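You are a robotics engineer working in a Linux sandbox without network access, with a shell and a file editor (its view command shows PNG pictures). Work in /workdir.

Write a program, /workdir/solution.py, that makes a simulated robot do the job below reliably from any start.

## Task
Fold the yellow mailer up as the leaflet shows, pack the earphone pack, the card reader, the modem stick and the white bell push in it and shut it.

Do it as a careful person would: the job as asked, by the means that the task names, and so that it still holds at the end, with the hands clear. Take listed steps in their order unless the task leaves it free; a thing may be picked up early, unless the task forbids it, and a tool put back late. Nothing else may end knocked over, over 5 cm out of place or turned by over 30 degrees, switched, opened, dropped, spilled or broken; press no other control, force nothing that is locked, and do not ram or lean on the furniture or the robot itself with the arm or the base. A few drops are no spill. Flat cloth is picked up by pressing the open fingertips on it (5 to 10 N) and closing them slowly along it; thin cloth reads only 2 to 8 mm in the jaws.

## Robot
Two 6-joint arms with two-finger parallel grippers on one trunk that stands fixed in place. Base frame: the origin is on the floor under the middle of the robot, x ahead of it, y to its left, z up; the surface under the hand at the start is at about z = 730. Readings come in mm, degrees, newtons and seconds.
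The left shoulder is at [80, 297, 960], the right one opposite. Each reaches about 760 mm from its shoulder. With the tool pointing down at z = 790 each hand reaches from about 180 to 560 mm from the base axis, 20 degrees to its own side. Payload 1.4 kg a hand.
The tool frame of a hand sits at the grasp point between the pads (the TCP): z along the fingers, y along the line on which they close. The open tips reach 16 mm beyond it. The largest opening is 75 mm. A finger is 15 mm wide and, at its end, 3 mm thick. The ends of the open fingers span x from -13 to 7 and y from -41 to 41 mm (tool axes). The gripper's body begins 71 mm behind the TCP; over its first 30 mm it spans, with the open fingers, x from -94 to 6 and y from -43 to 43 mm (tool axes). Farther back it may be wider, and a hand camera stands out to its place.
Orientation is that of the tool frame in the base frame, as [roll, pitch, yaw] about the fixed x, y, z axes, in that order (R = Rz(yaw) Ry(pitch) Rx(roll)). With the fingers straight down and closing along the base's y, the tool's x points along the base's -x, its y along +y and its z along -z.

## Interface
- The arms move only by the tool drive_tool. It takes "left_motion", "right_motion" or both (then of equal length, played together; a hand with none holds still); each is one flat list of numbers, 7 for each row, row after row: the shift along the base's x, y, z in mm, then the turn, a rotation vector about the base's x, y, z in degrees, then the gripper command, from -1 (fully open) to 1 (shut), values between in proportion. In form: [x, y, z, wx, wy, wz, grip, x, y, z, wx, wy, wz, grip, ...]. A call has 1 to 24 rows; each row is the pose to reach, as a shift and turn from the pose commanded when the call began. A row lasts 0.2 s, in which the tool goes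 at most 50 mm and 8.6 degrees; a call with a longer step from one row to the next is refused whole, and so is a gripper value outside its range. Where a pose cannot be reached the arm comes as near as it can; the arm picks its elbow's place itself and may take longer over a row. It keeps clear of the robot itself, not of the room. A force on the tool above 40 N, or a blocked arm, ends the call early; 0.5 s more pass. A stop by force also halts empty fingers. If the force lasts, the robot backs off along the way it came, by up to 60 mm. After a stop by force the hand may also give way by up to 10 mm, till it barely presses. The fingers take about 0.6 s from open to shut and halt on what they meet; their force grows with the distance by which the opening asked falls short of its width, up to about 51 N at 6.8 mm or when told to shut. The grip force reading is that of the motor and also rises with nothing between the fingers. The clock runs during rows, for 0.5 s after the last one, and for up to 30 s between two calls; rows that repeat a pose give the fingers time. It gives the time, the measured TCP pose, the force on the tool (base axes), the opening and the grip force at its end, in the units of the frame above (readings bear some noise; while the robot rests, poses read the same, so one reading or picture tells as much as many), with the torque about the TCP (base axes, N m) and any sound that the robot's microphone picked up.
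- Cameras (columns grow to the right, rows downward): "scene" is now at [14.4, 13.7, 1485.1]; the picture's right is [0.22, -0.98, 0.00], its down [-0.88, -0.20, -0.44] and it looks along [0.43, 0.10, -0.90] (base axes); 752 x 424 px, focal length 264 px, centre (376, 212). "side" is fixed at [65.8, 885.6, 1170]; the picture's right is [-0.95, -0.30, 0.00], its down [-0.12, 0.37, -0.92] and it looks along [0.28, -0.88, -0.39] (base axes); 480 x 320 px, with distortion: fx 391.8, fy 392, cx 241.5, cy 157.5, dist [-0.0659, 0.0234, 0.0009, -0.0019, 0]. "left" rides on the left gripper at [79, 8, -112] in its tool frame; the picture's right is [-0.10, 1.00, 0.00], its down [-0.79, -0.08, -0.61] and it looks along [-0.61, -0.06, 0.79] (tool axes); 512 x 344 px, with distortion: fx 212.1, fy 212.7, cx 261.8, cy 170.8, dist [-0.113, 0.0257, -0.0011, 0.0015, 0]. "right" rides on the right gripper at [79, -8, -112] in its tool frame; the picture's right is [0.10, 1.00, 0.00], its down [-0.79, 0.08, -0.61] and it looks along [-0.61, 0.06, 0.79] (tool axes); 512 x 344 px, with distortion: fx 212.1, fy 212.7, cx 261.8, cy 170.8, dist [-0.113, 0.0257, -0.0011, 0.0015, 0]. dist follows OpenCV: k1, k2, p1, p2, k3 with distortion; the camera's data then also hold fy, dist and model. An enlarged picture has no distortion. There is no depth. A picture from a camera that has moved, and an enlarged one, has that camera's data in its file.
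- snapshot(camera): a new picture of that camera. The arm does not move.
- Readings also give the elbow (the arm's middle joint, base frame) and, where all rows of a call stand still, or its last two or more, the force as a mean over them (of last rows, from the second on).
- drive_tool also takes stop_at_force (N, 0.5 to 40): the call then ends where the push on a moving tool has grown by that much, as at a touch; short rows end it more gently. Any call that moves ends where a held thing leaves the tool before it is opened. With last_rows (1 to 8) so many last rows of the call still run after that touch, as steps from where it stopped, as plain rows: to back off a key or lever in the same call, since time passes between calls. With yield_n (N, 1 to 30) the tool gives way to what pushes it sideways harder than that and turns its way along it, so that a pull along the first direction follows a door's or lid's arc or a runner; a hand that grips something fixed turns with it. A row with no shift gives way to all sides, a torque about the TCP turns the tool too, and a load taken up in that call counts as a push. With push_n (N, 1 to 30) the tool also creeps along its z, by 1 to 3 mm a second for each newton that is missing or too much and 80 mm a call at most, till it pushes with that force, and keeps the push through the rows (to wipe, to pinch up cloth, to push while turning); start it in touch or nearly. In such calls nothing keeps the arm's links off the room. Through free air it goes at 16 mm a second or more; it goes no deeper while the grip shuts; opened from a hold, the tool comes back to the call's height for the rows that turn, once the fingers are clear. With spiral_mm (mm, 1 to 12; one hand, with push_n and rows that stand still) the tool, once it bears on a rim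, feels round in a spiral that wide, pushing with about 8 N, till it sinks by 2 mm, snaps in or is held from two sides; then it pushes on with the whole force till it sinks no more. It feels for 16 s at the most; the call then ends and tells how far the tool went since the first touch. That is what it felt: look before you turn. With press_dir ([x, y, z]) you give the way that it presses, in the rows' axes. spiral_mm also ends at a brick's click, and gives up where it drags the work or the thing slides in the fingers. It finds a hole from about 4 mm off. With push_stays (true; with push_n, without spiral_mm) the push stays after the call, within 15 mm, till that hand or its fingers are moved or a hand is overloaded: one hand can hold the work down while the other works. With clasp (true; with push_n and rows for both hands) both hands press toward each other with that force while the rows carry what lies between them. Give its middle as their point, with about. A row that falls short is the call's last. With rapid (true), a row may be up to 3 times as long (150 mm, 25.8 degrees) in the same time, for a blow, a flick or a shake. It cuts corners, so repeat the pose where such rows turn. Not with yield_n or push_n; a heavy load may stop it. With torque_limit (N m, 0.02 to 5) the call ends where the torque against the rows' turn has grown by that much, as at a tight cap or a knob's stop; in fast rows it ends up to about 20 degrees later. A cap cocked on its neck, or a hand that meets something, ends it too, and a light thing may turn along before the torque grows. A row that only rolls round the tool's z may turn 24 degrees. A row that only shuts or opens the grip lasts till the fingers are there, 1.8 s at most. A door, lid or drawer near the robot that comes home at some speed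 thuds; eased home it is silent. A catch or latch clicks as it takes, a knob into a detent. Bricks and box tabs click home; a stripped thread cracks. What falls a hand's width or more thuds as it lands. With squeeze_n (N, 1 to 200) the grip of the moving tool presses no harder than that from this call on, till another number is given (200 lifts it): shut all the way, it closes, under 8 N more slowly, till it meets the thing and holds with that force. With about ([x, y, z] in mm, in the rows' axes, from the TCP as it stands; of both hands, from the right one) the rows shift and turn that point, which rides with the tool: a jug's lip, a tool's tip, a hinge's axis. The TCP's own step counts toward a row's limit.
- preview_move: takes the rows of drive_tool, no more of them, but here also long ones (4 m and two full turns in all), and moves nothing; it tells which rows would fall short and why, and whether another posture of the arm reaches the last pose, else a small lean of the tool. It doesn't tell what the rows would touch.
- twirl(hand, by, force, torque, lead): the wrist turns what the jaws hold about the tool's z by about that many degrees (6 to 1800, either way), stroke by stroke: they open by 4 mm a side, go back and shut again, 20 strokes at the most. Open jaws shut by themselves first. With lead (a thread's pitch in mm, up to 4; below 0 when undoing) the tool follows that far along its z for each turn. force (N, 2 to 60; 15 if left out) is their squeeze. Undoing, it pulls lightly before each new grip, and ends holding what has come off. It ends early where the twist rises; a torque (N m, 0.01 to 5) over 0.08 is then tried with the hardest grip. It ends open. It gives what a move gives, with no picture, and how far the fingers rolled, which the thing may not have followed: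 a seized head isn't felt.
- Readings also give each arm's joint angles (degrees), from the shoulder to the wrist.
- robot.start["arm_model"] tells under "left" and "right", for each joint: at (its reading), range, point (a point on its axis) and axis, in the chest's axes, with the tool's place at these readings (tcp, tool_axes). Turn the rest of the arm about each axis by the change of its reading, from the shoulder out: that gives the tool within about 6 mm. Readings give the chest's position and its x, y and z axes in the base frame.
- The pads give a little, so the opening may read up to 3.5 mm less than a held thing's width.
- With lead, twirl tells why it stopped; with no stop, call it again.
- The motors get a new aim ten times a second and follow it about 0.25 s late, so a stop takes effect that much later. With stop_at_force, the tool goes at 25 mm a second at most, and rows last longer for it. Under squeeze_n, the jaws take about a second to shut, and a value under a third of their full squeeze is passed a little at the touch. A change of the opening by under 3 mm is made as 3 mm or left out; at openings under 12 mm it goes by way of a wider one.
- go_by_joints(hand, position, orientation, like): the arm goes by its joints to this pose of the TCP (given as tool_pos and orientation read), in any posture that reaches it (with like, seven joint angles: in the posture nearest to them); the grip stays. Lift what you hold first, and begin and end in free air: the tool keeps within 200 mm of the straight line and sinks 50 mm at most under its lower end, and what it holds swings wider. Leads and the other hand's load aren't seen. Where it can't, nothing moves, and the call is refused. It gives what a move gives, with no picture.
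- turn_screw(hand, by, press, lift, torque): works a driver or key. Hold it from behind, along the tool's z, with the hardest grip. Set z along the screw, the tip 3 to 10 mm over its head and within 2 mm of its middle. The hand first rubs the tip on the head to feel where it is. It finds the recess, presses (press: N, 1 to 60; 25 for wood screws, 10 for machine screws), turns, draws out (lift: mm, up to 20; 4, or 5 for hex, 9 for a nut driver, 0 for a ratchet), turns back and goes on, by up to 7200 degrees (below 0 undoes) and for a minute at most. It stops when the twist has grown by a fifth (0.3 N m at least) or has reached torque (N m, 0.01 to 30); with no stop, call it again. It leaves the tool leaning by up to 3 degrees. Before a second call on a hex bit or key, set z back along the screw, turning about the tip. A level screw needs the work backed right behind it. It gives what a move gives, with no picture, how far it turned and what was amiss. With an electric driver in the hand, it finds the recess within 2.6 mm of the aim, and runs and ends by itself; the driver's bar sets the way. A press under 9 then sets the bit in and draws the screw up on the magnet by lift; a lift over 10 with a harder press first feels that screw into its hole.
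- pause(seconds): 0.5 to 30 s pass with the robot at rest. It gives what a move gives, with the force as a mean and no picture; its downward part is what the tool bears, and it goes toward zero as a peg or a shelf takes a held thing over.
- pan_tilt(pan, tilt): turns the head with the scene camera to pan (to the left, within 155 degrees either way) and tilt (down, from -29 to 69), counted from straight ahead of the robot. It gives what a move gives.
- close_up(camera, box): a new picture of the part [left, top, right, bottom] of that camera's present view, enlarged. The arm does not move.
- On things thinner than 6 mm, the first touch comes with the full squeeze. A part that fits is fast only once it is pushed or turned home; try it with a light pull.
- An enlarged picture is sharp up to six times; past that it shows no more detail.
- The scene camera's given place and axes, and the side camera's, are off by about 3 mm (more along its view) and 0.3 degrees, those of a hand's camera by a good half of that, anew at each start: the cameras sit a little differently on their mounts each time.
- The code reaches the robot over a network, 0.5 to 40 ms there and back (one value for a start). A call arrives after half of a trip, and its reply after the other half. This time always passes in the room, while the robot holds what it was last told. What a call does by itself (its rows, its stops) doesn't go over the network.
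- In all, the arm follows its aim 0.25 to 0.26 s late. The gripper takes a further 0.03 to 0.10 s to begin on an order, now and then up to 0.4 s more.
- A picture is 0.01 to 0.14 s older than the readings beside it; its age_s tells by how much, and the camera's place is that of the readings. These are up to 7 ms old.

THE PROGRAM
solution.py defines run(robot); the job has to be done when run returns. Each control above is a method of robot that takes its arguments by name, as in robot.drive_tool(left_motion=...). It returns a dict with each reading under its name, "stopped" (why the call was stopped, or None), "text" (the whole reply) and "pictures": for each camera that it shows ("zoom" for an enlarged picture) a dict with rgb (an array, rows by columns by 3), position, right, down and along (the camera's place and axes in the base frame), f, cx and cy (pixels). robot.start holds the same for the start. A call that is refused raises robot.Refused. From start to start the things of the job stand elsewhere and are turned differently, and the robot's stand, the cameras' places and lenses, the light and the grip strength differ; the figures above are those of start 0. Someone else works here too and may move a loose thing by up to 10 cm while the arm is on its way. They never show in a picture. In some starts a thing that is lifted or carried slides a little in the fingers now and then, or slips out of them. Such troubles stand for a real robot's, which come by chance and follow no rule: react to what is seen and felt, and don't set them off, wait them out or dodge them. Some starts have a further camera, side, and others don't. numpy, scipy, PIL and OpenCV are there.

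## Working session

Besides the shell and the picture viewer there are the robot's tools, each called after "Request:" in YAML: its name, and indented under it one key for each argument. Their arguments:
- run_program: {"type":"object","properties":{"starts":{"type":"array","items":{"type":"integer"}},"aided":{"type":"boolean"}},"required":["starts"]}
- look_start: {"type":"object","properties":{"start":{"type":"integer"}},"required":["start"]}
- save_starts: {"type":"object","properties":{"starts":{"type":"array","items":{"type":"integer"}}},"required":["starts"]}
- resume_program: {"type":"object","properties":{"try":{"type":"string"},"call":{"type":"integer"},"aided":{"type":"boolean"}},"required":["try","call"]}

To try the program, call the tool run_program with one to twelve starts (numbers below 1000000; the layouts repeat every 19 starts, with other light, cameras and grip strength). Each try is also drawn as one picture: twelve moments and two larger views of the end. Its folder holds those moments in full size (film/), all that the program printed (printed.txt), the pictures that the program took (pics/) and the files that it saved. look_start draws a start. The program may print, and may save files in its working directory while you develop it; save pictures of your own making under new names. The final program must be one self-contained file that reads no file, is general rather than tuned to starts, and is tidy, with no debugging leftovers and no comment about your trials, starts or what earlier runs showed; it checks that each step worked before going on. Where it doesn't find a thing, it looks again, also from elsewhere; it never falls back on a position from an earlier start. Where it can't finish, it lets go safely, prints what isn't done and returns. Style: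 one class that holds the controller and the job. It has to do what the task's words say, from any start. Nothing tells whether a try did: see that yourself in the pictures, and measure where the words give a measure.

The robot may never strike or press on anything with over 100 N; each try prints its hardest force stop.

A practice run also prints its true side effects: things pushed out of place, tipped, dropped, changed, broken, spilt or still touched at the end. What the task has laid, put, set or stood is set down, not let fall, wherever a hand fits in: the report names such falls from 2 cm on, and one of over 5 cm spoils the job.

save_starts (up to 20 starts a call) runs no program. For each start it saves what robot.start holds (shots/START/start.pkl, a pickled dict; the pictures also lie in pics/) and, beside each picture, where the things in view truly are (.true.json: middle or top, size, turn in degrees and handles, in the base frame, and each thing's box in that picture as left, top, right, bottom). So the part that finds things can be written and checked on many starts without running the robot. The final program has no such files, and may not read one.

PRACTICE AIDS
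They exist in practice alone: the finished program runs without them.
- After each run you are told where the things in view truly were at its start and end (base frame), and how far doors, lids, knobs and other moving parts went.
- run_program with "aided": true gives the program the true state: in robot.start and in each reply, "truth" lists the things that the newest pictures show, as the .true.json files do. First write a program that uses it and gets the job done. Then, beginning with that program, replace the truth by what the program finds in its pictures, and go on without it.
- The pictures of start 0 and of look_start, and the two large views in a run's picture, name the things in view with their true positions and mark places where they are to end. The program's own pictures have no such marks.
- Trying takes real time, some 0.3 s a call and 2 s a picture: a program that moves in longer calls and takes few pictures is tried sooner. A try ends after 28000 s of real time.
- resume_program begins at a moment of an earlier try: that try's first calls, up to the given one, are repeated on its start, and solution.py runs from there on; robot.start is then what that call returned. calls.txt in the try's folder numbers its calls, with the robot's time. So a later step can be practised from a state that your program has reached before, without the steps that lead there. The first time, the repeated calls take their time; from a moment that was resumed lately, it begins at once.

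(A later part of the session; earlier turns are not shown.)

Request:
run_program:
  starts: [54,73,76,77,78,79,80,82,85,86,91,93]
  aided: true

```text
start 54: the program ran to its end; ended at 706 s after 478 calls; force stops 0; side effects: none; picture: runs/079_start54/film.png
truly, at the start (base frame, mm): yellow mailer middle [379.0, 16.0, 731.0], turned -122.0 degrees; earphone pack middle [562.0, -299.0, 738.0], turned -24.0 degrees; yellow mailer inside top [382.0, 14.0, 733.0], turned -122.0 degrees; card reader middle [449.0, -277.0, 738.0], turned -105.0 degrees; modem stick middle [435.0, 344.0, 738.0], turned -156.0 degrees; white bell push middle [458.0, 445.0, 739.0], turned 154.0 degrees; yellow mailer right outer wall middle [310.0, -94.0, 731.0], turned to 0.0 degrees (shut 90.0, open 0.0); yellow mailer left front ear middle [365.0, 169.0, 731.0], turned to -0.0 degrees (shut 90.0, open 0.0); yellow mailer right wall top middle [292.0, -124.0, 731.0], turned to 0.0 degrees (shut 90.0, open 0.0); yellow mailer right back ear middle [392.0, -136.0, 731.0], turned to 0.0 degrees (shut 90.0, open 0.0); yellow mailer right inner wall middle [274.0, -153.0, 731.0], turned to 0.0 degrees (shut 90.0, open 0.0); yellow mailer right front ear middle [236.0, -39.0, 731.0], turned to -0.0 degrees (shut 90.0, open 0.0); yellow mailer left outer wall middle [447.0, 127.0, 731.0], turned to 0.0 degrees (shut 90.0, open 0.0); yellow mailer left wall top middle [465.0, 157.0, 731.0], turned to 0.0 degrees (shut 90.0, open 0.0); yellow mailer front wall middle [300.0, 65.0, 731.0], turned to 0.0 degrees (shut 90.0, open 0.0); yellow mailer left inner wall middle [483.0, 186.0, 731.0], turned to 0.0 degrees (shut 90.0, open 0.0)
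truly, at the end (base frame, mm): yellow mailer middle [414.0, 3.0, 731.0], turned -91.0 degrees; earphone pack middle [407.0, -33.0, 741.0], turned 85.0 degrees; yellow mailer inside top [418.0, 3.0, 733.0], turned -91.0 degrees; card reader middle [406.0, 39.0, 741.0], turned -91.0 degrees; modem stick middle [456.0, 48.0, 741.0], turned 89.0 degrees; white bell push middle [453.0, -38.0, 742.0], turned 91.0 degrees; yellow mailer left wall top middle [416.0, 99.0, 795.0], turned to 88.4 degrees (shut 90.0, open 0.0); yellow mailer left front ear middle [382.0, 99.0, 762.0], turned to 89.5 degrees (shut 90.0, open 0.0); yellow mailer right wall top middle [412.0, -92.0, 795.0], turned to 87.3 degrees (shut 90.0, open 0.0); yellow mailer right front ear middle [378.0, -91.0, 762.0], turned to 89.5 degrees (shut 90.0, open 0.0); yellow mailer left outer wall middle [416.0, 102.0, 763.0], turned to 89.6 degrees (shut 90.0, open 0.0); yellow mailer right outer wall middle [412.0, -95.0, 763.0], turned to 89.6 degrees (shut 90.0, open 0.0); yellow mailer left inner wall middle [416.0, 95.0, 764.0], turned to 90.9 degrees (shut 90.0, open 0.0); yellow mailer left lid wing middle [416.0, 89.0, 769.0], turned to 94.4 degrees (shut 90.0, open 0.0); yellow mailer right inner wall middle [412.0, -88.0, 764.0], turned to 92.0 degrees (shut 90.0, open 0.0); yellow mailer right lid wing middle [413.0, -82.0, 769.0], turned to 93.5 degrees (shut 90.0, open 0.0)
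truly, parts that move: yellow mailer right outer wall turns from 90 (shut) to 0 (open) degrees: 0 at the start, -0.1 to 90.6 on the way, 89.6 at the end; yellow mailer left front ear turns from 90 (shut) to 0 (open) degrees: -0 at the start, -6.3 to 158 on the way, 89.5 at the end; yellow mailer right wall top turns from 90 (shut) to 0 (open) degrees: 0 at the start, -0.2 to 89.2 on the way, 87.3 at the end; yellow mailer right back ear turns from 90 (shut) to 0 (open) degrees: 0 at the start, -3.2 to 155.3 on the way, 89.5 at the end; yellow mailer right inner wall turns from 90 (shut) to 0 (open) degrees: 0 at the start, 0 to 102.7 on the way, 92 at the end; yellow mailer right front ear turns from 90 (shut) to 0 (open) degrees: -0 at the start, -6.3 to 162.9 on the way, 89.5 at the end; yellow mailer left outer wall turns from 90 (shut) to 0 (open) degrees: 0 at the start, -0.2 to 90.5 on the way, 89.6 at the end; yellow mailer left wall top turns from 90 (shut) to 0 (open) degrees: 0 at the start, -0.2 to 89.3 on the way, 88.4 at the end

start 73: the program ran to its end; ended at 681 s after 467 calls; force stops 0; side effects: none; picture: runs/079_start73/film.png
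truly, at the start (base frame, mm): yellow mailer middle [379.0, 16.0, 731.0], turned -122.0 degrees; earphone pack middle [562.0, -299.0, 738.0], turned -24.0 degrees; yellow mailer inside top [382.0, 14.0, 733.0], turned -122.0 degrees; card reader middle [449.0, -277.0, 738.0], turned -105.0 degrees; modem stick middle [435.0, 344.0, 738.0], turned -156.0 degrees; white bell push middle [458.0, 445.0, 739.0], turned 154.0 degrees; yellow mailer left front ear middle [365.0, 169.0, 731.0], turned to -0.0 degrees (shut 90.0, open 0.0); yellow mailer left outer wall middle [447.0, 127.0, 731.0], turned to 0.0 degrees (shut 90.0, open 0.0); yellow mailer left wall top middle [465.0, 157.0, 731.0], turned to 0.0 degrees (shut 90.0, open 0.0); yellow mailer front wall middle [300.0, 65.0, 731.0], turned to 0.0 degrees (shut 90.0, open 0.0); yellow mailer left inner wall middle [483.0, 186.0, 731.0], turned to 0.0 degrees (shut 90.0, open 0.0); yellow mailer left back ear middle [521.0, 72.0, 731.0], turned to 0.0 degrees (shut 90.0, open 0.0); yellow mailer back wall middle [458.0, -33.0, 731.0], turned to -0.0 degrees (shut 90.0, open 0.0); yellow mailer right front ear middle [236.0, -39.0, 731.0], turned to -0.0 degrees (shut 90.0, open 0.0); yellow mailer right outer wall middle [310.0, -94.0, 731.0], turned to 0.0 degrees (shut 90.0, open 0.0); yellow mailer left lid wing middle [594.0, 13.0, 731.0], turned to 0.0 degrees (shut 90.0, open 0.0)
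truly, at the end (base frame, mm): yellow mailer middle [410.0, -2.0, 731.0], turned -89.0 degrees; earphone pack middle [406.0, -46.0, 741.0], turned 92.0 degrees; yellow mailer inside top [414.0, -2.0, 733.0], turned -89.0 degrees; card reader middle [403.0, 35.0, 741.0], turned -89.0 degrees; modem stick middle [448.0, 49.0, 741.0], turned 98.0 degrees; white bell push middle [451.0, -47.0, 742.0], turned 90.0 degrees; yellow mailer right wall top middle [412.0, -97.0, 795.0], turned to 89.6 degrees (shut 90.0, open 0.0); yellow mailer right front ear middle [378.0, -98.0, 762.0], turned to 89.5 degrees (shut 90.0, open 0.0); yellow mailer left wall top middle [409.0, 93.0, 795.0], turned to 87.9 degrees (shut 90.0, open 0.0); yellow mailer right outer wall middle [412.0, -101.0, 763.0], turned to 89.6 degrees (shut 90.0, open 0.0); yellow mailer left front ear middle [374.0, 92.0, 762.0], turned to 89.5 degrees (shut 90.0, open 0.0); yellow mailer right inner wall middle [412.0, -93.0, 764.0], turned to 89.7 degrees (shut 90.0, open 0.0); yellow mailer left outer wall middle [408.0, 96.0, 763.0], turned to 89.6 degrees (shut 90.0, open 0.0); yellow mailer right lid wing middle [412.0, -87.0, 769.0], turned to 95.6 degrees (shut 90.0, open 0.0); yellow mailer left inner wall middle [409.0, 89.0, 764.0], turned to 91.5 degrees (shut 90.0, open 0.0); yellow mailer right back ear middle [446.0, -96.0, 761.0], turned to 89.6 degrees (shut 90.0, open 0.0)
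truly, parts that move: yellow mailer left front ear turns from 90 (shut) to 0 (open) degrees: -0 at the start, -6.5 to 158.9 on the way, 89.5 at the end; yellow mailer left outer wall turns from 90 (shut) to 0 (open) degrees: 0 at the start, -0.1 to 91.5 on the way, 89.6 at the end; yellow mailer left wall top turns from 90 (shut) to 0 (open) degrees: 0 at the start, -0.2 to 89.1 on the way, 87.9 at the end; yellow mailer front wall turns from 90 (shut) to 0 (open) degrees: 0 at the start, 0 to 137.9 on the way, 89.3 at the end; yellow mailer left inner wall turns from 90 (shut) to 0 (open) degrees: 0 at the start, 0 to 111.3 on the way, 91.5 at the end; yellow mailer left back ear turns from 90 (shut) to 0 (open) degrees: 0 at the start, -1.2 to 149.6 on the way, 89.6 at the end; yellow mailer back wall turns from 90 (shut) to 0 (open) degrees: -0 at the start, -0 to 91.2 on the way, 90.9 at the end; yellow mailer right front ear turns from 90 (shut) to 0 (open) degrees: -0 at the start, -6.5 to 161.5 on the way, 89.5 at the end

start 76: the program ran to its end; ended at 725 s after 481 calls; force stops 0; side effects: none; picture: runs/079_start76/film.png
truly, at the start (base frame, mm): yellow mailer middle [350.0, 101.0, 731.0], turned -114.0 degrees; earphone pack middle [523.0, -226.0, 738.0], turned -79.0 degrees; yellow mailer inside top [354.0, 100.0, 733.0], turned -114.0 degrees; card reader middle [410.0, -378.0, 738.0], turned -115.0 degrees; modem stick middle [354.0, 401.0, 738.0], turned -94.0 degrees; white bell push middle [247.0, 320.0, 739.0], turned 32.0 degrees; yellow mailer front wall middle [266.0, 139.0, 731.0], turned to 0.0 degrees (shut 90.0, open 0.0); yellow mailer left front ear middle [317.0, 251.0, 731.0], turned to -0.0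 degrees (shut 90.0, open 0.0); yellow mailer left outer wall middle [403.0, 220.0, 731.0], turned to 0.0 degrees (shut 90.0, open 0.0); yellow mailer left wall top middle [418.0, 252.0, 731.0], turned to 0.0 degrees (shut 90.0, open 0.0); yellow mailer right front ear middle [217.0, 27.0, 731.0], turned to -0.0 degrees (shut 90.0, open 0.0); yellow mailer left inner wall middle [432.0, 283.0, 731.0], turned to 0.0 degrees (shut 90.0, open 0.0); yellow mailer back wall middle [435.0, 63.0, 731.0], turned to -0.0 degrees (shut 90.0, open 0.0); yellow mailer right outer wall middle [297.0, -17.0, 731.0], turned to 0.0 degrees (shut 90.0, open 0.0); yellow mailer left back ear middle [484.0, 176.0, 731.0], turned to 0.0 degrees (shut 90.0, open 0.0); yellow mailer right wall top middle [283.0, -49.0, 731.0], turned to 0.0 degrees (shut 90.0, open 0.0)
truly, at the end (base frame, mm): yellow mailer middle [412.0, -7.0, 731.0], turned -90.0 degrees; earphone pack middle [404.0, -45.0, 741.0], turned -90.0 degrees; yellow mailer inside top [416.0, -7.0, 733.0], turned -90.0 degrees; card reader middle [407.0, 30.0, 741.0], turned -92.0 degrees; modem stick middle [449.0, 37.0, 741.0], turned 93.0 degrees; white bell push middle [449.0, -55.0, 742.0], turned -101.0 degrees; yellow mailer right wall top middle [412.0, -102.0, 795.0], turned to 89.5 degrees (shut 90.0, open 0.0); yellow mailer right front ear middle [377.0, -102.0, 762.0], turned to 89.7 degrees (shut 90.0, open 0.0); yellow mailer right outer wall middle [412.0, -105.0, 763.0], turned to 89.6 degrees (shut 90.0, open 0.0); yellow mailer left wall top middle [412.0, 89.0, 795.0], turned to 88.0 degrees (shut 90.0, open 0.0); yellow mailer left front ear middle [377.0, 89.0, 762.0], turned to 89.5 degrees (shut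 90.0, open 0.0); yellow mailer right inner wall middle [412.0, -98.0, 764.0], turned to 89.9 degrees (shut 90.0, open 0.0); yellow mailer right lid wing middle [412.0, -92.0, 769.0], turned to 94.8 degrees (shut 90.0, open 0.0); yellow mailer left outer wall middle [412.0, 92.0, 763.0], turned to 89.6 degrees (shut 90.0, open 0.0); yellow mailer left inner wall middle [412.0, 85.0, 764.0], turned to 91.3 degrees (shut 90.0, open 0.0); yellow mailer right back ear middle [445.0, -102.0, 761.0], turned to 89.6 degrees (shut 90.0, open 0.0)
truly, parts that move: yellow mailer front wall turns from 90 (shut) to 0 (open) degrees: 0 at the start, 0 to 136.9 on the way, 89.2 at the end; yellow mailer left front ear turns from 90 (shut) to 0 (open) degrees: -0 at the start, -4.4 to 161.1 on the way, 89.5 at the end; yellow mailer left outer wall turns from 90 (shut) to 0 (open) degrees: 0 at the start, -0.2 to 91.9 on the way, 89.6 at the end; yellow mailer left wall top turns from 90 (shut) to 0 (open) degrees: 0 at the start, -0.2 to 89.4 on the way, 88 at the end; yellow mailer right front ear turns from 90 (shut) to 0 (open) degrees: -0 at the start, -4.4 to 172 on the way, 89.7 at the end; yellow mailer left inner wall turns from 90 (shut) to 0 (open) degrees: 0 at the start, 0 to 116.7 on the way, 91.3 at the end; yellow mailer back wall turns from 90 (shut) to 0 (open) degrees: -0 at the start, -0 to 91.2 on the way, 91.2 at the end; yellow mailer right outer wall turns from 90 (shut) to 0 (open) degrees: 0 at the start, 0 to 90.8 on the way, 89.6 at the end

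start 77: the program ran to its end; ended at 734 s after 503 calls; force stops 0; side effects: none; picture: runs/079_start77/film.png
truly, at the start (base frame, mm): yellow mailer middle [362.0, -62.0, 731.0], turned -83.0 degrees; earphone pack middle [345.0, -421.0, 738.0], turned -170.0 degrees; yellow mailer inside top [366.0, -62.0, 733.0], turned -83.0 degrees; card reader middle [473.0, -358.0, 738.0], turned 61.0 degrees; modem stick middle [595.0, 179.0, 738.0], turned 110.0 degrees; white bell push middle [476.0, 193.0, 739.0], turned -128.0 degrees; yellow mailer left outer wall middle [347.0, 67.0, 731.0], turned to 0.0 degrees (shut 90.0, open 0.0); yellow mailer left wall top middle [342.0, 101.0, 731.0], turned to 0.0 degrees (shut 90.0, open 0.0); yellow mailer right outer wall middle [377.0, -191.0, 731.0], turned to 0.0 degrees (shut 90.0, open 0.0); yellow mailer right front ear middle [285.0, -195.0, 731.0], turned to -0.0 degrees (shut 90.0, open 0.0); yellow mailer right wall top middle [381.0, -226.0, 731.0], turned to 0.0 degrees (shut 90.0, open 0.0); yellow mailer left inner wall middle [338.0, 135.0, 731.0], turned to 0.0 degrees (shut 90.0, open 0.0); yellow mailer right inner wall middle [385.0, -260.0, 731.0], turned to 0.0 degrees (shut 90.0, open 0.0); yellow mailer left front ear middle [256.0, 48.0, 731.0], turned to -0.0 degrees (shut 90.0, open 0.0); yellow mailer left back ear middle [439.0, 70.0, 731.0], turned to 0.0 degrees (shut 90.0, open 0.0); yellow mailer right back ear middle [467.0, -173.0, 731.0], turned to 0.0 degrees (shut 90.0, open 0.0)
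truly, at the end (base frame, mm): yellow mailer middle [404.0, 2.0, 731.0], turned -90.0 degrees; earphone pack middle [397.0, -29.0, 741.0], turned -90.0 degrees; yellow mailer inside top [408.0, 2.0, 733.0], turned -90.0 degrees; card reader middle [396.0, 38.0, 741.0], turned 90.0 degrees; modem stick middle [443.0, 46.0, 741.0], turned 94.0 degrees; white bell push middle [447.0, -44.0, 742.0], turned 89.0 degrees; yellow mailer left wall top middle [404.0, 97.0, 795.0], turned to 89.2 degrees (shut 90.0, open 0.0); yellow mailer left front ear middle [370.0, 97.0, 762.0], turned to 89.5 degrees (shut 90.0, open 0.0); yellow mailer right wall top middle [405.0, -94.0, 795.0], turned to 88.8 degrees (shut 90.0, open 0.0); yellow mailer right front ear middle [370.0, -94.0, 762.0], turned to 89.5 degrees (shut 90.0, open 0.0); yellow mailer left outer wall middle [404.0, 100.0, 763.0], turned to 89.6 degrees (shut 90.0, open 0.0); yellow mailer right outer wall middle [405.0, -97.0, 763.0], turned to 89.6 degrees (shut 90.0, open 0.0); yellow mailer left inner wall middle [404.0, 93.0, 764.0], turned to 90.2 degrees (shut 90.0, open 0.0); yellow mailer left lid wing middle [404.0, 87.0, 769.0], turned to 95.3 degrees (shut 90.0, open 0.0); yellow mailer right inner wall middle [405.0, -90.0, 764.0], turned to 90.6 degrees (shut 90.0, open 0.0); yellow mailer right lid wing middle [405.0, -83.0, 769.0], turned to 95.8 degrees (shut 90.0, open 0.0)
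truly, parts that move: yellow mailer left outer wall turns from 90 (shut) to 0 (open) degrees: 0 at the start, -0.3 to 90.5 on the way, 89.6 at the end; yellow mailer left wall top turns from 90 (shut) to 0 (open) degrees: 0 at the start, -0.2 to 90.2 on the way, 89.2 at the end; yellow mailer right outer wall turns from 90 (shut) to 0 (open) degrees: 0 at the start, 0 to 90.5 on the way, 89.6 at the end; yellow mailer right front ear turns from 90 (shut) to 0 (open) degrees: -0 at the start, -5.1 to 162.5 on the way, 89.5 at the end; yellow mailer right wall top turns from 90 (shut) to 0 (open) degrees: 0 at the start, -0.2 to 88.9 on the way, 88.8 at the end; yellow mailer left inner wall turns from 90 (shut) to 0 (open) degrees: 0 at the start, 0 to 110.7 on the way, 90.2 at the end; yellow mailer right inner wall turns from 90 (shut) to 0 (open) degrees: 0 at the start, 0 to 102.4 on the way, 90.6 at the end; yellow mailer left front ear turns from 90 (shut) to 0 (open) degrees: -0 at the start, -5.1 to 156.7 on the way, 89.5 at the end

start 78: the program ran to its end; ended at 671 s after 440 calls; force stops 0; side effects: none; picture: runs/079_start78/film.png
truly, at the start (base frame, mm): yellow mailer middle [393.0, -27.0, 731.0], turned -77.0 degrees; earphone pack middle [358.0, -360.0, 738.0], turned 102.0 degrees; yellow mailer inside top [397.0, -26.0, 733.0], turned -77.0 degrees; card reader middle [565.0, -293.0, 738.0], turned -111.0 degrees; modem stick middle [506.0, 327.0, 738.0], turned 56.0 degrees; white bell push middle [399.0, 404.0, 739.0], turned 138.0 degrees; yellow mailer right front ear middle [331.0, -167.0, 731.0], turned to -0.0 degrees (shut 90.0, open 0.0); yellow mailer front wall middle [302.0, -48.0, 731.0], turned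 to 0.0 degrees (shut 90.0, open 0.0); yellow mailer right outer wall middle [422.0, -154.0, 731.0], turned to 0.0 degrees (shut 90.0, open 0.0); yellow mailer right wall top middle [429.0, -188.0, 731.0], turned to 0.0 degrees (shut 90.0, open 0.0); yellow mailer right inner wall middle [437.0, -221.0, 731.0], turned to 0.0 degrees (shut 90.0, open 0.0); yellow mailer left front ear middle [276.0, 72.0, 731.0], turned to -0.0 degrees (shut 90.0, open 0.0); yellow mailer right back ear middle [509.0, -126.0, 731.0], turned to 0.0 degrees (shut 90.0, open 0.0); yellow mailer back wall middle [483.0, -6.0, 731.0], turned to -0.0 degrees (shut 90.0, open 0.0); yellow mailer left outer wall middle [364.0, 100.0, 731.0], turned to 0.0 degrees (shut 90.0, open 0.0); yellow mailer left wall top middle [356.0, 134.0, 731.0], turned to 0.0 degrees (shut 90.0, open 0.0)
truly, at the end (base frame, mm): yellow mailer middle [404.0, 7.0, 731.0], turned -89.0 degrees; earphone pack middle [398.0, -25.0, 741.0], turned -89.0 degrees; yellow mailer inside top [408.0, 7.0, 733.0], turned -89.0 degrees; card reader middle [396.0, 41.0, 741.0], turned -89.0 degrees; modem stick middle [443.0, 46.0, 741.0], turned -89.0 degrees; white bell push middle [445.0, -38.0, 742.0], turned 90.0 degrees; yellow mailer left wall top middle [402.0, 103.0, 795.0], turned to 88.3 degrees (shut 90.0, open 0.0); yellow mailer left front ear middle [368.0, 102.0, 762.0], turned to 89.5 degrees (shut 90.0, open 0.0); yellow mailer left outer wall middle [402.0, 106.0, 763.0], turned to 89.6 degrees (shut 90.0, open 0.0); yellow mailer right wall top middle [406.0, -88.0, 795.0], turned to 86.8 degrees (shut 90.0, open 0.0); yellow mailer left inner wall middle [402.0, 99.0, 764.0], turned to 91.0 degrees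 (shut 90.0, open 0.0); yellow mailer right front ear middle [372.0, -89.0, 762.0], turned to 89.5 degrees (shut 90.0, open 0.0); yellow mailer left lid wing middle [403.0, 92.0, 769.0], turned to 95.8 degrees (shut 90.0, open 0.0); yellow mailer right outer wall middle [407.0, -91.0, 763.0], turned to 89.6 degrees (shut 90.0, open 0.0); yellow mailer left back ear middle [436.0, 103.0, 761.0], turned to 89.6 degrees (shut 90.0, open 0.0); yellow mailer right inner wall middle [406.0, -84.0, 764.0], turned to 92.6 degrees (shut 90.0, open 0.0)
truly, parts that move: yellow mailer right front ear turns from 90 (shut) to 0 (open) degrees: -0 at the start, -6.5 to 161.6 on the way, 89.5 at the end; yellow mailer front wall turns from 90 (shut) to 0 (open) degrees: 0 at the start, 0 to 137.9 on the way, 89.2 at the end; yellow mailer right outer wall turns from 90 (shut) to 0 (open) degrees: 0 at the start, 0 to 90.6 on the way, 89.6 at the end; yellow mailer right wall top turns from 90 (shut) to 0 (open) degrees: 0 at the start, -0.2 to 88 on the way, 86.8 at the end; yellow mailer right inner wall turns from 90 (shut) to 0 (open) degrees: 0 at the start, 0 to 110.6 on the way, 92.6 at the end; yellow mailer left front ear turns from 90 (shut) to 0 (open) degrees: -0 at the start, -6.5 to 158.6 on the way, 89.5 at the end; yellow mailer right back ear turns from 90 (shut) to 0 (open) degrees: 0 at the start, -1.4 to 161.5 on the way, 89.5 at the end; yellow mailer back wall turns from 90 (shut) to 0 (open) degrees: -0 at the start, -0 to 91.2 on the way, 91 at the end

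start 79: the program ran to its end; ended at 715 s after 481 calls; force stops 0; side effects: none; picture: runs/079_start79/film.png
truly, at the start (base frame, mm): yellow mailer middle [341.0, 69.0, 731.0], turned -76.0 degrees; earphone pack middle [355.0, -269.0, 738.0], turned 170.0 degrees; yellow mailer inside top [345.0, 70.0, 733.0], turned -76.0 degrees; card reader middle [558.0, -220.0, 738.0], turned 94.0 degrees; modem stick middle [464.0, 338.0, 738.0], turned 138.0 degrees; white bell push middle [566.0, 408.0, 739.0], turned -34.0 degrees; yellow mailer right front ear middle [282.0, -72.0, 731.0], turned to -0.0 degrees (shut 90.0, open 0.0); yellow mailer front wall middle [251.0, 46.0, 731.0], turned to 0.0 degrees (shut 90.0, open 0.0); yellow mailer right outer wall middle [373.0, -57.0, 731.0], turned to 0.0 degrees (shut 90.0, open 0.0); yellow mailer right wall top middle [381.0, -91.0, 731.0], turned to 0.0 degrees (shut 90.0, open 0.0); yellow mailer right inner wall middle [390.0, -124.0, 731.0], turned to 0.0 degrees (shut 90.0, open 0.0); yellow mailer right back ear middle [460.0, -27.0, 731.0], turned to 0.0 degrees (shut 90.0, open 0.0); yellow mailer back wall middle [431.0, 92.0, 731.0], turned to -0.0 degrees (shut 90.0, open 0.0); yellow mailer left front ear middle [222.0, 165.0, 731.0], turned to -0.0 degrees (shut 90.0, open 0.0); yellow mailer left outer wall middle [309.0, 195.0, 731.0], turned to 0.0 degrees (shut 90.0, open 0.0); yellow mailer left wall top middle [300.0, 229.0, 731.0], turned to 0.0 degrees (shut 90.0, open 0.0)
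truly, at the end (base frame, mm): yellow mailer middle [410.0, 8.0, 731.0], turned -89.0 degrees; earphone pack middle [406.0, -26.0, 741.0], turned -89.0 degrees; yellow mailer inside top [414.0, 8.0, 733.0], turned -89.0 degrees; card reader middle [402.0, 41.0, 741.0], turned 91.0 degrees; modem stick middle [445.0, 55.0, 741.0], turned 94.0 degrees; white bell push middle [451.0, -33.0, 742.0], turned -89.0 degrees; yellow mailer left wall top middle [408.0, 103.0, 795.0], turned to 89.8 degrees (shut 90.0, open 0.0); yellow mailer left front ear middle [374.0, 103.0, 762.0], turned to 89.5 degrees (shut 90.0, open 0.0); yellow mailer right wall top middle [412.0, -87.0, 795.0], turned to 89.6 degrees (shut 90.0, open 0.0); yellow mailer right front ear middle [378.0, -88.0, 762.0], turned to 89.5 degrees (shut 90.0, open 0.0); yellow mailer left outer wall middle [408.0, 107.0, 763.0], turned to 89.6 degrees (shut 90.0, open 0.0); yellow mailer right outer wall middle [412.0, -90.0, 763.0], turned to 89.6 degrees (shut 90.0, open 0.0); yellow mailer left inner wall middle [408.0, 100.0, 764.0], turned to 89.5 degrees (shut 90.0, open 0.0); yellow mailer left lid wing middle [409.0, 93.0, 769.0], turned to 95.8 degrees (shut 90.0, open 0.0); yellow mailer right inner wall middle [412.0, -83.0, 764.0], turned to 89.7 degrees (shut 90.0, open 0.0); yellow mailer right lid wing middle [412.0, -76.0, 769.0], turned to 95.7 degrees (shut 90.0, open 0.0)
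truly, parts that move: yellow mailer right front ear turns from 90 (shut) to 0 (open) degrees: -0 at the start, -6.7 to 161.4 on the way, 89.5 at the end; yellow mailer front wall turns from 90 (shut) to 0 (open) degrees: 0 at the start, 0 to 138 on the way, 89.2 at the end; yellow mailer right outer wall turns from 90 (shut) to 0 (open) degrees: 0 at the start, -0.2 to 90.5 on the way, 89.6 at the end; yellow mailer right wall top turns from 90 (shut) to 0 (open) degrees: 0 at the start, -0.2 to 90.1 on the way, 89.6 at the end; yellow mailer right inner wall turns from 90 (shut) to 0 (open) degrees: 0 at the start, 0 to 102.3 on the way, 89.7 at the end; yellow mailer right back ear turns from 90 (shut) to 0 (open) degrees: 0 at the start, -0.6 to 157.9 on the way, 89.5 at the end; yellow mailer back wall turns from 90 (shut) to 0 (open) degrees: -0 at the start, -0 to 91.2 on the way, 91.2 at the end; yellow mailer left front ear turns from 90 (shut) to 0 (open) degrees: -0 at the start, -6.7 to 158.1 on the way, 89.5 at the end

start 80: the program ran to its end; ended at 702 s after 485 calls; force stops 0; side effects: none; picture: runs/079_start80/film.png
truly, at the start (base frame, mm): yellow mailer middle [409.0, -74.0, 731.0], turned -95.0 degrees; earphone pack middle [264.0, -315.0, 738.0], turned -105.0 degrees; yellow mailer inside top [413.0, -74.0, 733.0], turned -95.0 degrees; card reader middle [438.0, -457.0, 738.0], turned -132.0 degrees; modem stick middle [370.0, 271.0, 738.0], turned -105.0 degrees; white bell push middle [521.0, 169.0, 739.0], turned 97.0 degrees; yellow mailer left front ear middle [328.0, 56.0, 731.0], turned to -0.0 degrees (shut 90.0, open 0.0); yellow mailer right front ear middle [308.0, -188.0, 731.0], turned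 to -0.0 degrees (shut 90.0, open 0.0); yellow mailer front wall middle [317.0, -66.0, 731.0], turned to 0.0 degrees (shut 90.0, open 0.0); yellow mailer left outer wall middle [420.0, 56.0, 731.0], turned to 0.0 degrees (shut 90.0, open 0.0); yellow mailer left wall top middle [423.0, 91.0, 731.0], turned to 0.0 degrees (shut 90.0, open 0.0); yellow mailer left inner wall middle [425.0, 125.0, 731.0], turned to 0.0 degrees (shut 90.0, open 0.0); yellow mailer right outer wall middle [399.0, -203.0, 731.0], turned to 0.0 degrees (shut 90.0, open 0.0); yellow mailer right wall top middle [396.0, -238.0, 731.0], turned to 0.0 degrees (shut 90.0, open 0.0); yellow mailer right inner wall middle [393.0, -272.0, 731.0], turned to 0.0 degrees (shut 90.0, open 0.0); yellow mailer left back ear middle [511.0, 41.0, 731.0], turned to 0.0 degrees (shut 90.0, open 0.0)
truly, at the end (base frame, mm): yellow mailer middle [407.0, -2.0, 731.0], turned -91.0 degrees; earphone pack middle [400.0, -31.0, 741.0], turned -92.0 degrees; yellow mailer inside top [411.0, -2.0, 733.0], turned -91.0 degrees; card reader middle [402.0, 34.0, 741.0], turned -92.0 degrees; modem stick middle [447.0, 35.0, 741.0], turned -91.0 degrees; white bell push middle [447.0, -49.0, 742.0], turned 89.0 degrees; yellow mailer right wall top middle [405.0, -97.0, 795.0], turned to 88.0 degrees (shut 90.0, open 0.0); yellow mailer left wall top middle [410.0, 93.0, 795.0], turned to 89.4 degrees (shut 90.0, open 0.0); yellow mailer left front ear middle [375.0, 94.0, 762.0], turned to 89.5 degrees (shut 90.0, open 0.0); yellow mailer right front ear middle [370.0, -96.0, 762.0], turned to 89.5 degrees (shut 90.0, open 0.0); yellow mailer right outer wall middle [405.0, -101.0, 763.0], turned to 89.6 degrees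 (shut 90.0, open 0.0); yellow mailer left outer wall middle [410.0, 96.0, 763.0], turned to 89.6 degrees (shut 90.0, open 0.0); yellow mailer right inner wall middle [405.0, -94.0, 764.0], turned to 91.4 degrees (shut 90.0, open 0.0); yellow mailer left inner wall middle [409.0, 89.0, 764.0], turned to 89.9 degrees (shut 90.0, open 0.0); yellow mailer right lid wing middle [405.0, -87.0, 769.0], turned to 95.7 degrees (shut 90.0, open 0.0); yellow mailer left lid wing middle [409.0, 82.0, 769.0], turned to 95.7 degrees (shut 90.0, open 0.0)
truly, parts that move: yellow mailer left front ear turns from 90 (shut) to 0 (open) degrees: -0 at the start, -8.3 to 157.4 on the way, 89.5 at the end; yellow mailer right front ear turns from 90 (shut) to 0 (open) degrees: -0 at the start, -8.3 to 162.1 on the way, 89.5 at the end; yellow mailer front wall turns from 90 (shut) to 0 (open) degrees: 0 at the start, 0 to 138.8 on the way, 89.2 at the end; yellow mailer left outer wall turns from 90 (shut) to 0 (open) degrees: 0 at the start, -0.3 to 90.5 on the way, 89.6 at the end; yellow mailer left wall top turns from 90 (shut) to 0 (open) degrees: 0 at the start, -0.2 to 89.6 on the way, 89.4 at the end; yellow mailer left inner wall turns from 90 (shut) to 0 (open) degrees: 0 at the start, 0 to 106.5 on the way, 89.9 at the end; yellow mailer right outer wall turns from 90 (shut) to 0 (open) degrees: 0 at the start, 0 to 90.5 on the way, 89.6 at the end; yellow mailer right wall top turns from 90 (shut) to 0 (open) degrees: 0 at the start, -0.3 to 89.2 on the way, 88 at the end

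start 82: the program ran to its end; ended at 686 s after 466 calls; force stops 0; side effects: none; picture: runs/079_start82/film.png
truly, at the start (base frame, mm): yellow mailer middle [389.0, -10.0, 731.0], turned -91.0 degrees; earphone pack middle [549.0, -370.0, 738.0], turned 3.0 degrees; yellow mailer inside top [393.0, -11.0, 733.0], turned -91.0 degrees; card reader middle [543.0, -234.0, 738.0], turned -74.0 degrees; modem stick middle [475.0, 277.0, 738.0], turned 90.0 degrees; white bell push middle [624.0, 239.0, 739.0], turned 139.0 degrees; yellow mailer right inner wall middle [384.0, -210.0, 731.0], turned to 0.0 degrees (shut 90.0, open 0.0); yellow mailer left inner wall middle [394.0, 189.0, 731.0], turned to 0.0 degrees (shut 90.0, open 0.0); yellow mailer left wall top middle [393.0, 154.0, 731.0], turned to 0.0 degrees (shut 90.0, open 0.0); yellow mailer right wall top middle [384.0, -175.0, 731.0], turned to 0.0 degrees (shut 90.0, open 0.0); yellow mailer left front ear middle [300.0, 114.0, 731.0], turned to -0.0 degrees (shut 90.0, open 0.0); yellow mailer left outer wall middle [392.0, 120.0, 731.0], turned to 0.0 degrees (shut 90.0, open 0.0); yellow mailer right outer wall middle [385.0, -140.0, 731.0], turned to 0.0 degrees (shut 90.0, open 0.0)
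truly, at the end (base frame, mm): yellow mailer middle [412.0, -4.0, 731.0], turned -91.0 degrees; earphone pack middle [406.0, -47.0, 741.0], turned 89.0 degrees; yellow mailer inside top [416.0, -4.0, 733.0], turned -91.0 degrees; card reader middle [407.0, 33.0, 741.0], turned -92.0 degrees; modem stick middle [451.0, 42.0, 741.0], turned 91.0 degrees; white bell push middle [453.0, -47.0, 742.0], turned 88.0 degrees; yellow mailer right wall top middle [410.0, -99.0, 795.0], turned to 89.4 degrees (shut 90.0, open 0.0); yellow mailer left wall top middle [413.0, 91.0, 795.0], turned to 88.4 degrees (shut 90.0, open 0.0); yellow mailer right front ear middle [376.0, -99.0, 762.0], turned to 89.5 degrees (shut 90.0, open 0.0); yellow mailer left front ear middle [379.0, 91.0, 762.0], turned to 89.5 degrees (shut 90.0, open 0.0); yellow mailer right outer wall middle [410.0, -103.0, 763.0], turned to 89.6 degrees (shut 90.0, open 0.0); yellow mailer left outer wall middle [413.0, 94.0, 763.0], turned to 89.6 degrees (shut 90.0, open 0.0); yellow mailer right inner wall middle [410.0, -96.0, 764.0], turned to 89.9 degrees (shut 90.0, open 0.0); yellow mailer left inner wall middle [413.0, 87.0, 764.0], turned to 90.9 degrees (shut 90.0, open 0.0); yellow mailer right lid wing middle [411.0, -89.0, 769.0], turned to 95.8 degrees (shut 90.0, open 0.0); yellow mailer left lid wing middle [413.0, 81.0, 769.0], turned to 95.1 degrees (shut 90.0, open 0.0)
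truly, parts that move: yellow mailer right inner wall turns from 90 (shut) to 0 (open) degrees: 0 at the start, 0 to 99 on the way, 89.9 at the end; yellow mailer left inner wall turns from 90 (shut) to 0 (open) degrees: 0 at the start, 0 to 110.6 on the way, 90.9 at the end; yellow mailer left wall top turns from 90 (shut) to 0 (open) degrees: 0 at the start, -0.2 to 89.6 on the way, 88.4 at the end; yellow mailer right wall top turns from 90 (shut) to 0 (open) degrees: 0 at the start, -0.2 to 90.2 on the way, 89.4 at the end; yellow mailer left front ear turns from 90 (shut) to 0 (open) degrees: -0 at the start, -6.5 to 157.3 on the way, 89.5 at the end; yellow mailer left outer wall turns from 90 (shut) to 0 (open) degrees: 0 at the start, -0.3 to 90.6 on the way, 89.6 at the end; yellow mailer right outer wall turns from 90 (shut) to 0 (open) degrees: 0 at the start, 0 to 90.5 on the way, 89.6 at the end; yellow mailer right front ear turns from 90 (shut) to 0 (open) degrees: -0 at the start, -6.5 to 162.2 on the way, 89.5 at the end

start 85: the program ran to its end; ended at 808 s after 554 calls; force stops 1, the hardest at 51 N; side effects: none; picture: runs/079_start85/film.png
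truly, at the start (base frame, mm): yellow mailer middle [321.0, 44.0, 731.0], turned -105.0 degrees; earphone pack middle [381.0, -282.0, 738.0], turned -31.0 degrees; yellow mailer inside top [325.0, 43.0, 733.0], turned -105.0 degrees; card reader middle [554.0, -252.0, 738.0], turned 88.0 degrees; modem stick middle [501.0, 260.0, 738.0], turned -19.0 degrees; white bell push middle [260.0, 365.0, 739.0], turned 4.0 degrees; yellow mailer right outer wall middle [287.0, -81.0, 731.0], turned to 0.0 degrees (shut 90.0, open 0.0); yellow mailer right wall top middle [278.0, -115.0, 731.0], turned to 0.0 degrees (shut 90.0, open 0.0); yellow mailer right front ear middle [200.0, -50.0, 731.0], turned to -0.0 degrees (shut 90.0, open 0.0); yellow mailer right inner wall middle [269.0, -148.0, 731.0], turned to 0.0 degrees (shut 90.0, open 0.0); yellow mailer left front ear middle [265.0, 186.0, 731.0], turned to -0.0 degrees (shut 90.0, open 0.0); yellow mailer left outer wall middle [355.0, 169.0, 731.0], turned to 0.0 degrees (shut 90.0, open 0.0); yellow mailer right back ear middle [377.0, -98.0, 731.0], turned to 0.0 degrees (shut 90.0, open 0.0); yellow mailer left wall top middle [364.0, 203.0, 731.0], turned to 0.0 degrees (shut 90.0, open 0.0); yellow mailer front wall middle [232.0, 68.0, 731.0], turned to 0.0 degrees (shut 90.0, open 0.0); yellow mailer left inner wall middle [373.0, 236.0, 731.0], turned to 0.0 degrees (shut 90.0, open 0.0)
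truly, at the end (base frame, mm): yellow mailer middle [410.0, 1.0, 731.0], turned -88.0 degrees; earphone pack middle [405.0, -35.0, 741.0], turned 92.0 degrees; yellow mailer inside top [414.0, 1.0, 733.0], turned -88.0 degrees; card reader middle [404.0, 35.0, 741.0], turned 92.0 degrees; modem stick middle [446.0, 43.0, 741.0], turned -88.0 degrees; white bell push middle [455.0, -43.0, 742.0], turned -88.0 degrees; yellow mailer left wall top middle [406.0, 96.0, 795.0], turned to 88.8 degrees (shut 90.0, open 0.0); yellow mailer right wall top middle [413.0, -94.0, 795.0], turned to 80.4 degrees (shut 90.0, open 0.0); yellow mailer left front ear middle [372.0, 95.0, 762.0], turned to 89.5 degrees (shut 90.0, open 0.0); yellow mailer right front ear middle [379.0, -96.0, 762.0], turned to 89.6 degrees (shut 90.0, open 0.0); yellow mailer left outer wall middle [406.0, 99.0, 763.0], turned to 89.6 degrees (shut 90.0, open 0.0); yellow mailer right outer wall middle [413.0, -98.0, 763.0], turned to 89.6 degrees (shut 90.0, open 0.0); yellow mailer left inner wall middle [406.0, 92.0, 764.0], turned to 90.5 degrees (shut 90.0, open 0.0); yellow mailer right inner wall middle [413.0, -91.0, 765.0], turned to 98.9 degrees (shut 90.0, open 0.0); yellow mailer left lid wing middle [407.0, 85.0, 769.0], turned to 95.7 degrees (shut 90.0, open 0.0); yellow mailer right lid wing middle [413.0, -84.0, 769.0], turned to 95.7 degrees (shut 90.0, open 0.0)
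truly, parts that move: yellow mailer right outer wall turns from 90 (shut) to 0 (open) degrees: 0 at the start, 0 to 90.5 on the way, 89.6 at the end; yellow mailer right wall top turns from 90 (shut) to 0 (open) degrees: 0 at the start, -0.2 to 86.9 on the way, 80.4 at the end; yellow mailer right front ear turns from 90 (shut) to 0 (open) degrees: -0 at the start, -6.6 to 161.3 on the way, 89.6 at the end; yellow mailer right inner wall turns from 90 (shut) to 0 (open) degrees: 0 at the start, 0 to 100.2 on the way, 98.9 at the end; yellow mailer left front ear turns from 90 (shut) to 0 (open) degrees: -0 at the start, -6.6 to 157.4 on the way, 89.5 at the end; yellow mailer left outer wall turns from 90 (shut) to 0 (open) degrees: 0 at the start, -0.1 to 90.5 on the way, 89.6 at the end; yellow mailer right back ear turns from 90 (shut) to 0 (open) degrees: 0 at the start, -4.2 to 157.5 on the way, 89.6 at the end; yellow mailer left wall top turns from 90 (shut) to 0 (open) degrees: 0 at the start, -0.2 to 90.1 on the way, 88.8 at the end

start 86: the program ran to its end; ended at 724 s after 491 calls; force stops 0; side effects: none; picture: runs/079_start86/film.png
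truly, at the start (base frame, mm): yellow mailer middle [386.0, -26.0, 731.0], turned -85.0 degrees; earphone pack middle [257.0, -233.0, 738.0], turned 135.0 degrees; yellow mailer inside top [390.0, -26.0, 733.0], turned -85.0 degrees; card reader middle [569.0, -214.0, 738.0], turned -40.0 degrees; modem stick middle [561.0, 332.0, 738.0], turned 136.0 degrees; white bell push middle [293.0, 274.0, 739.0], turned 153.0 degrees; yellow mailer left inner wall middle [369.0, 172.0, 731.0], turned to 0.0 degrees (shut 90.0, open 0.0); yellow mailer left wall top middle [372.0, 138.0, 731.0], turned to 0.0 degrees (shut 90.0, open 0.0); yellow mailer right front ear middle [306.0, -156.0, 731.0], turned to -0.0 degrees (shut 90.0, open 0.0); yellow mailer left outer wall middle [375.0, 103.0, 731.0], turned to 0.0 degrees (shut 90.0, open 0.0); yellow mailer front wall middle [294.0, -34.0, 731.0], turned to 0.0 degrees (shut 90.0, open 0.0); yellow mailer right outer wall middle [398.0, -156.0, 731.0], turned to 0.0 degrees (shut 90.0, open 0.0); yellow mailer left front ear middle [284.0, 88.0, 731.0], turned to -0.0 degrees (shut 90.0, open 0.0); yellow mailer right wall top middle [401.0, -190.0, 731.0], turned to 0.0 degrees (shut 90.0, open 0.0); yellow mailer left back ear middle [467.0, 104.0, 731.0], turned to 0.0 degrees (shut 90.0, open 0.0); yellow mailer right inner wall middle [404.0, -225.0, 731.0], turned to 0.0 degrees (shut 90.0, open 0.0)
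truly, at the end (base frame, mm): yellow mailer middle [414.0, 7.0, 731.0], turned -89.0 degrees; earphone pack middle [411.0, -27.0, 741.0], turned -91.0 degrees; yellow mailer inside top [418.0, 7.0, 733.0], turned -89.0 degrees; card reader middle [408.0, 41.0, 741.0], turned 90.0 degrees; modem stick middle [451.0, 55.0, 741.0], turned 96.0 degrees; white bell push middle [458.0, -37.0, 742.0], turned 89.0 degrees; yellow mailer left wall top middle [413.0, 102.0, 795.0], turned to 88.3 degrees (shut 90.0, open 0.0); yellow mailer left front ear middle [378.0, 101.0, 762.0], turned to 89.5 degrees (shut 90.0, open 0.0); yellow mailer right wall top middle [416.0, -89.0, 795.0], turned to 89.9 degrees (shut 90.0, open 0.0); yellow mailer left outer wall middle [413.0, 105.0, 763.0], turned to 89.6 degrees (shut 90.0, open 0.0); yellow mailer right front ear middle [382.0, -89.0, 762.0], turned to 89.5 degrees (shut 90.0, open 0.0); yellow mailer left inner wall middle [413.0, 98.0, 764.0], turned to 91.1 degrees (shut 90.0, open 0.0); yellow mailer right outer wall middle [416.0, -92.0, 763.0], turned to 89.6 degrees (shut 90.0, open 0.0); yellow mailer left lid wing middle [413.0, 91.0, 769.0], turned to 95.6 degrees (shut 90.0, open 0.0); yellow mailer right inner wall middle [416.0, -85.0, 764.0], turned to 89.5 degrees (shut 90.0, open 0.0); yellow mailer left back ear middle [446.0, 102.0, 761.0], turned to 89.6 degrees (shut 90.0, open 0.0)
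truly, parts that move: yellow mailer left inner wall turns from 90 (shut) to 0 (open) degrees: 0 at the start, 0 to 110.8 on the way, 91.1 at the end; yellow mailer left wall top turns from 90 (shut) to 0 (open) degrees: 0 at the start, -0.2 to 89.4 on the way, 88.3 at the end; yellow mailer right front ear turns from 90 (shut) to 0 (open) degrees: -0 at the start, -7.2 to 161.8 on the way, 89.5 at the end; yellow mailer left outer wall turns from 90 (shut) to 0 (open) degrees: 0 at the start, -0.4 to 90.6 on the way, 89.6 at the end; yellow mailer front wall turns from 90 (shut) to 0 (open) degrees: 0 at the start, 0 to 138.3 on the way, 89.2 at the end; yellow mailer right outer wall turns from 90 (shut) to 0 (open) degrees: 0 at the start, -0.2 to 90.5 on the way, 89.6 at the end; yellow mailer left front ear turns from 90 (shut) to 0 (open) degrees: -0 at the start, -7.2 to 157.5 on the way, 89.5 at the end; yellow mailer right wall top turns from 90 (shut) to 0 (open) degrees: 0 at the start, -0.2 to 90.4 on the way, 89.9 at the end

start 91: the program ran to its end; ended at 713 s after 490 calls; force stops 0; side effects: none; picture: runs/079_start91/film.png
truly, at the start (base frame, mm): yellow mailer middle [385.0, -77.0, 731.0], turned -83.0 degrees; earphone pack middle [651.0, -327.0, 738.0], turned 88.0 degrees; yellow mailer inside top [389.0, -77.0, 733.0], turned -83.0 degrees; card reader middle [579.0, -275.0, 738.0], turned 69.0 degrees; modem stick middle [676.0, 110.0, 738.0], turned 34.0 degrees; white bell push middle [494.0, 168.0, 739.0], turned 43.0 degrees; yellow mailer right inner wall middle [408.0, -275.0, 731.0], turned to 0.0 degrees (shut 90.0, open 0.0); yellow mailer left inner wall middle [362.0, 121.0, 731.0], turned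 to 0.0 degrees (shut 90.0, open 0.0); yellow mailer right front ear middle [308.0, -209.0, 731.0], turned to -0.0 degrees (shut 90.0, open 0.0); yellow mailer right wall top middle [404.0, -241.0, 731.0], turned to 0.0 degrees (shut 90.0, open 0.0); yellow mailer left wall top middle [366.0, 86.0, 731.0], turned to 0.0 degrees (shut 90.0, open 0.0); yellow mailer right outer wall middle [400.0, -206.0, 731.0], turned to 0.0 degrees (shut 90.0, open 0.0)
truly, at the end (base frame, mm): yellow mailer middle [412.0, 10.0, 731.0], turned -90.0 degrees; earphone pack middle [410.0, -26.0, 741.0], turned 95.0 degrees; yellow mailer inside top [416.0, 10.0, 733.0], turned -90.0 degrees; card reader middle [407.0, 48.0, 741.0], turned 90.0 degrees; modem stick middle [444.0, 55.0, 741.0], turned -100.0 degrees; white bell push middle [456.0, -29.0, 742.0], turned -89.0 degrees; yellow mailer left wall top middle [412.0, 105.0, 795.0], turned to 87.6 degrees (shut 90.0, open 0.0); yellow mailer left front ear middle [377.0, 105.0, 762.0], turned to 89.5 degrees (shut 90.0, open 0.0); yellow mailer left outer wall middle [412.0, 109.0, 763.0], turned to 89.6 degrees (shut 90.0, open 0.0); yellow mailer left inner wall middle [412.0, 101.0, 764.0], turned to 91.8 degrees (shut 90.0, open 0.0); yellow mailer right wall top middle [413.0, -85.0, 795.0], turned to 90.0 degrees (shut 90.0, open 0.0); yellow mailer left lid wing middle [412.0, 97.0, 769.0], turned to 89.1 degrees (shut 90.0, open 0.0); yellow mailer right front ear middle [379.0, -85.0, 762.0], turned to 89.5 degrees (shut 90.0, open 0.0); yellow mailer right outer wall middle [413.0, -89.0, 763.0], turned to 89.6 degrees (shut 90.0, open 0.0); yellow mailer left back ear middle [445.0, 105.0, 761.0], turned to 89.6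 degrees (shut 90.0, open 0.0); yellow mailer right inner wall middle [413.0, -81.0, 763.0], turned to 89.3 degrees (shut 90.0, open 0.0)
truly, parts that move: yellow mailer right inner wall turns from 90 (shut) to 0 (open) degrees: 0 at the start, 0 to 110.7 on the way, 89.3 at the end; yellow mailer left inner wall turns from 90 (shut) to 0 (open) degrees: 0 at the start, 0 to 110.6 on the way, 91.8 at the end; yellow mailer right front ear turns from 90 (shut) to 0 (open) degrees: -0 at the start, -6.9 to 165.4 on the way, 89.5 at the end; yellow mailer right wall top turns from 90 (shut) to 0 (open) degrees: 0 at the start, -0.2 to 90.9 on the way, 90 at the end; yellow mailer left wall top turns from 90 (shut) to 0 (open) degrees: 0 at the start, -0.2 to 88.8 on the way, 87.6 at the end; yellow mailer right outer wall turns from 90 (shut) to 0 (open) degrees: 0 at the start, 0 to 90.5 on the way, 89.6 at the end; yellow mailer right back ear turns from 90 (shut) to 0 (open) degrees: 0 at the start, -1.3 to 159.5 on the way, 89.5 at the end; yellow mailer front wall turns from 90 (shut) to 0 (open) degrees: 0 at the start, 0 to 138.2 on the way, 89.2 at the end

start 93: the program ran to its end; ended at 737 s after 490 calls; force stops 0; side effects: none; picture: runs/079_start93/film.png
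truly, at the start (base frame, mm): yellow mailer middle [308.0, -35.0, 731.0], turned -90.0 degrees; earphone pack middle [434.0, -368.0, 738.0], turned 27.0 degrees; yellow mailer inside top [312.0, -35.0, 733.0], turned -90.0 degrees; card reader middle [516.0, -239.0, 738.0], turned 56.0 degrees; modem stick middle [305.0, 356.0, 738.0], turned -66.0 degrees; white bell push middle [408.0, 220.0, 739.0], turned 103.0 degrees; yellow mailer right back ear middle [399.0, -158.0, 731.0], turned to 0.0 degrees (shut 90.0, open 0.0); yellow mailer right outer wall middle [307.0, -165.0, 731.0], turned to 0.0 degrees (shut 90.0, open 0.0); yellow mailer right wall top middle [307.0, -200.0, 731.0], turned to 0.0 degrees (shut 90.0, open 0.0); yellow mailer right inner wall middle [307.0, -235.0, 731.0], turned to 0.0 degrees (shut 90.0, open 0.0); yellow mailer left outer wall middle [309.0, 95.0, 731.0], turned to 0.0 degrees (shut 90.0, open 0.0); yellow mailer back wall middle [401.0, -36.0, 731.0], turned to -0.0 degrees (shut 90.0, open 0.0); yellow mailer left wall top middle [309.0, 129.0, 731.0], turned to 0.0 degrees (shut 90.0, open 0.0); yellow mailer right lid wing middle [493.0, -147.0, 731.0], turned to 0.0 degrees (shut 90.0, open 0.0); yellow mailer right front ear middle [216.0, -157.0, 731.0], turned to -0.0 degrees (shut 90.0, open 0.0); yellow mailer left inner wall middle [309.0, 164.0, 731.0], turned to 0.0 degrees (shut 90.0, open 0.0)
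truly, at the end (base frame, mm): yellow mailer middle [401.0, 5.0, 731.0], turned -88.0 degrees; earphone pack middle [396.0, -40.0, 741.0], turned 94.0 degrees; yellow mailer inside top [405.0, 5.0, 733.0], turned -88.0 degrees; card reader middle [393.0, 43.0, 741.0], turned 92.0 degrees; modem stick middle [437.0, 53.0, 741.0], turned -88.0 degrees; white bell push middle [444.0, -40.0, 742.0], turned 95.0 degrees; yellow mailer left wall top middle [396.0, 100.0, 795.0], turned to 89.6 degrees (shut 90.0, open 0.0); yellow mailer left front ear middle [362.0, 98.0, 762.0], turned to 89.5 degrees (shut 90.0, open 0.0); yellow mailer left outer wall middle [396.0, 103.0, 763.0], turned to 89.6 degrees (shut 90.0, open 0.0); yellow mailer right wall top middle [405.0, -90.0, 795.0], turned to 88.0 degrees (shut 90.0, open 0.0); yellow mailer right front ear middle [370.0, -92.0, 762.0], turned to 89.5 degrees (shut 90.0, open 0.0); yellow mailer left inner wall middle [397.0, 96.0, 764.0], turned to 89.8 degrees (shut 90.0, open 0.0); yellow mailer left lid wing middle [397.0, 90.0, 769.0], turned to 93.7 degrees (shut 90.0, open 0.0); yellow mailer right outer wall middle [405.0, -94.0, 763.0], turned to 89.6 degrees (shut 90.0, open 0.0); yellow mailer left back ear middle [430.0, 101.0, 761.0], turned to 89.6 degrees (shut 90.0, open 0.0); yellow mailer right inner wall middle [405.0, -86.0, 764.0], turned to 91.4 degrees (shut 90.0, open 0.0)
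truly, parts that move: yellow mailer right back ear turns from 90 (shut) to 0 (open) degrees: 0 at the start, -3.5 to 161.8 on the way, 89.5 at the end; yellow mailer right outer wall turns from 90 (shut) to 0 (open) degrees: 0 at the start, 0 to 90.6 on the way, 89.6 at the end; yellow mailer right wall top turns from 90 (shut) to 0 (open) degrees: 0 at the start, -0.2 to 89.2 on the way, 88 at the end; yellow mailer right inner wall turns from 90 (shut) to 0 (open) degrees: 0 at the start, 0 to 110.2 on the way, 91.4 at the end; yellow mailer left outer wall turns from 90 (shut) to 0 (open) degrees: 0 at the start, -0.1 to 90.6 on the way, 89.6 at the end; yellow mailer back wall turns from 90 (shut) to 0 (open) degrees: -0 at the start, -0 to 91.2 on the way, 91.2 at the end; yellow mailer left wall top turns from 90 (shut) to 0 (open) degrees: 0 at the start, -0.2 to 90.7 on the way, 89.6 at the end; yellow mailer right lid wing turns from 90 (shut) to 0 (open) degrees: 0 at the start, 0 to 162 on the way, 95.5 at the end
```

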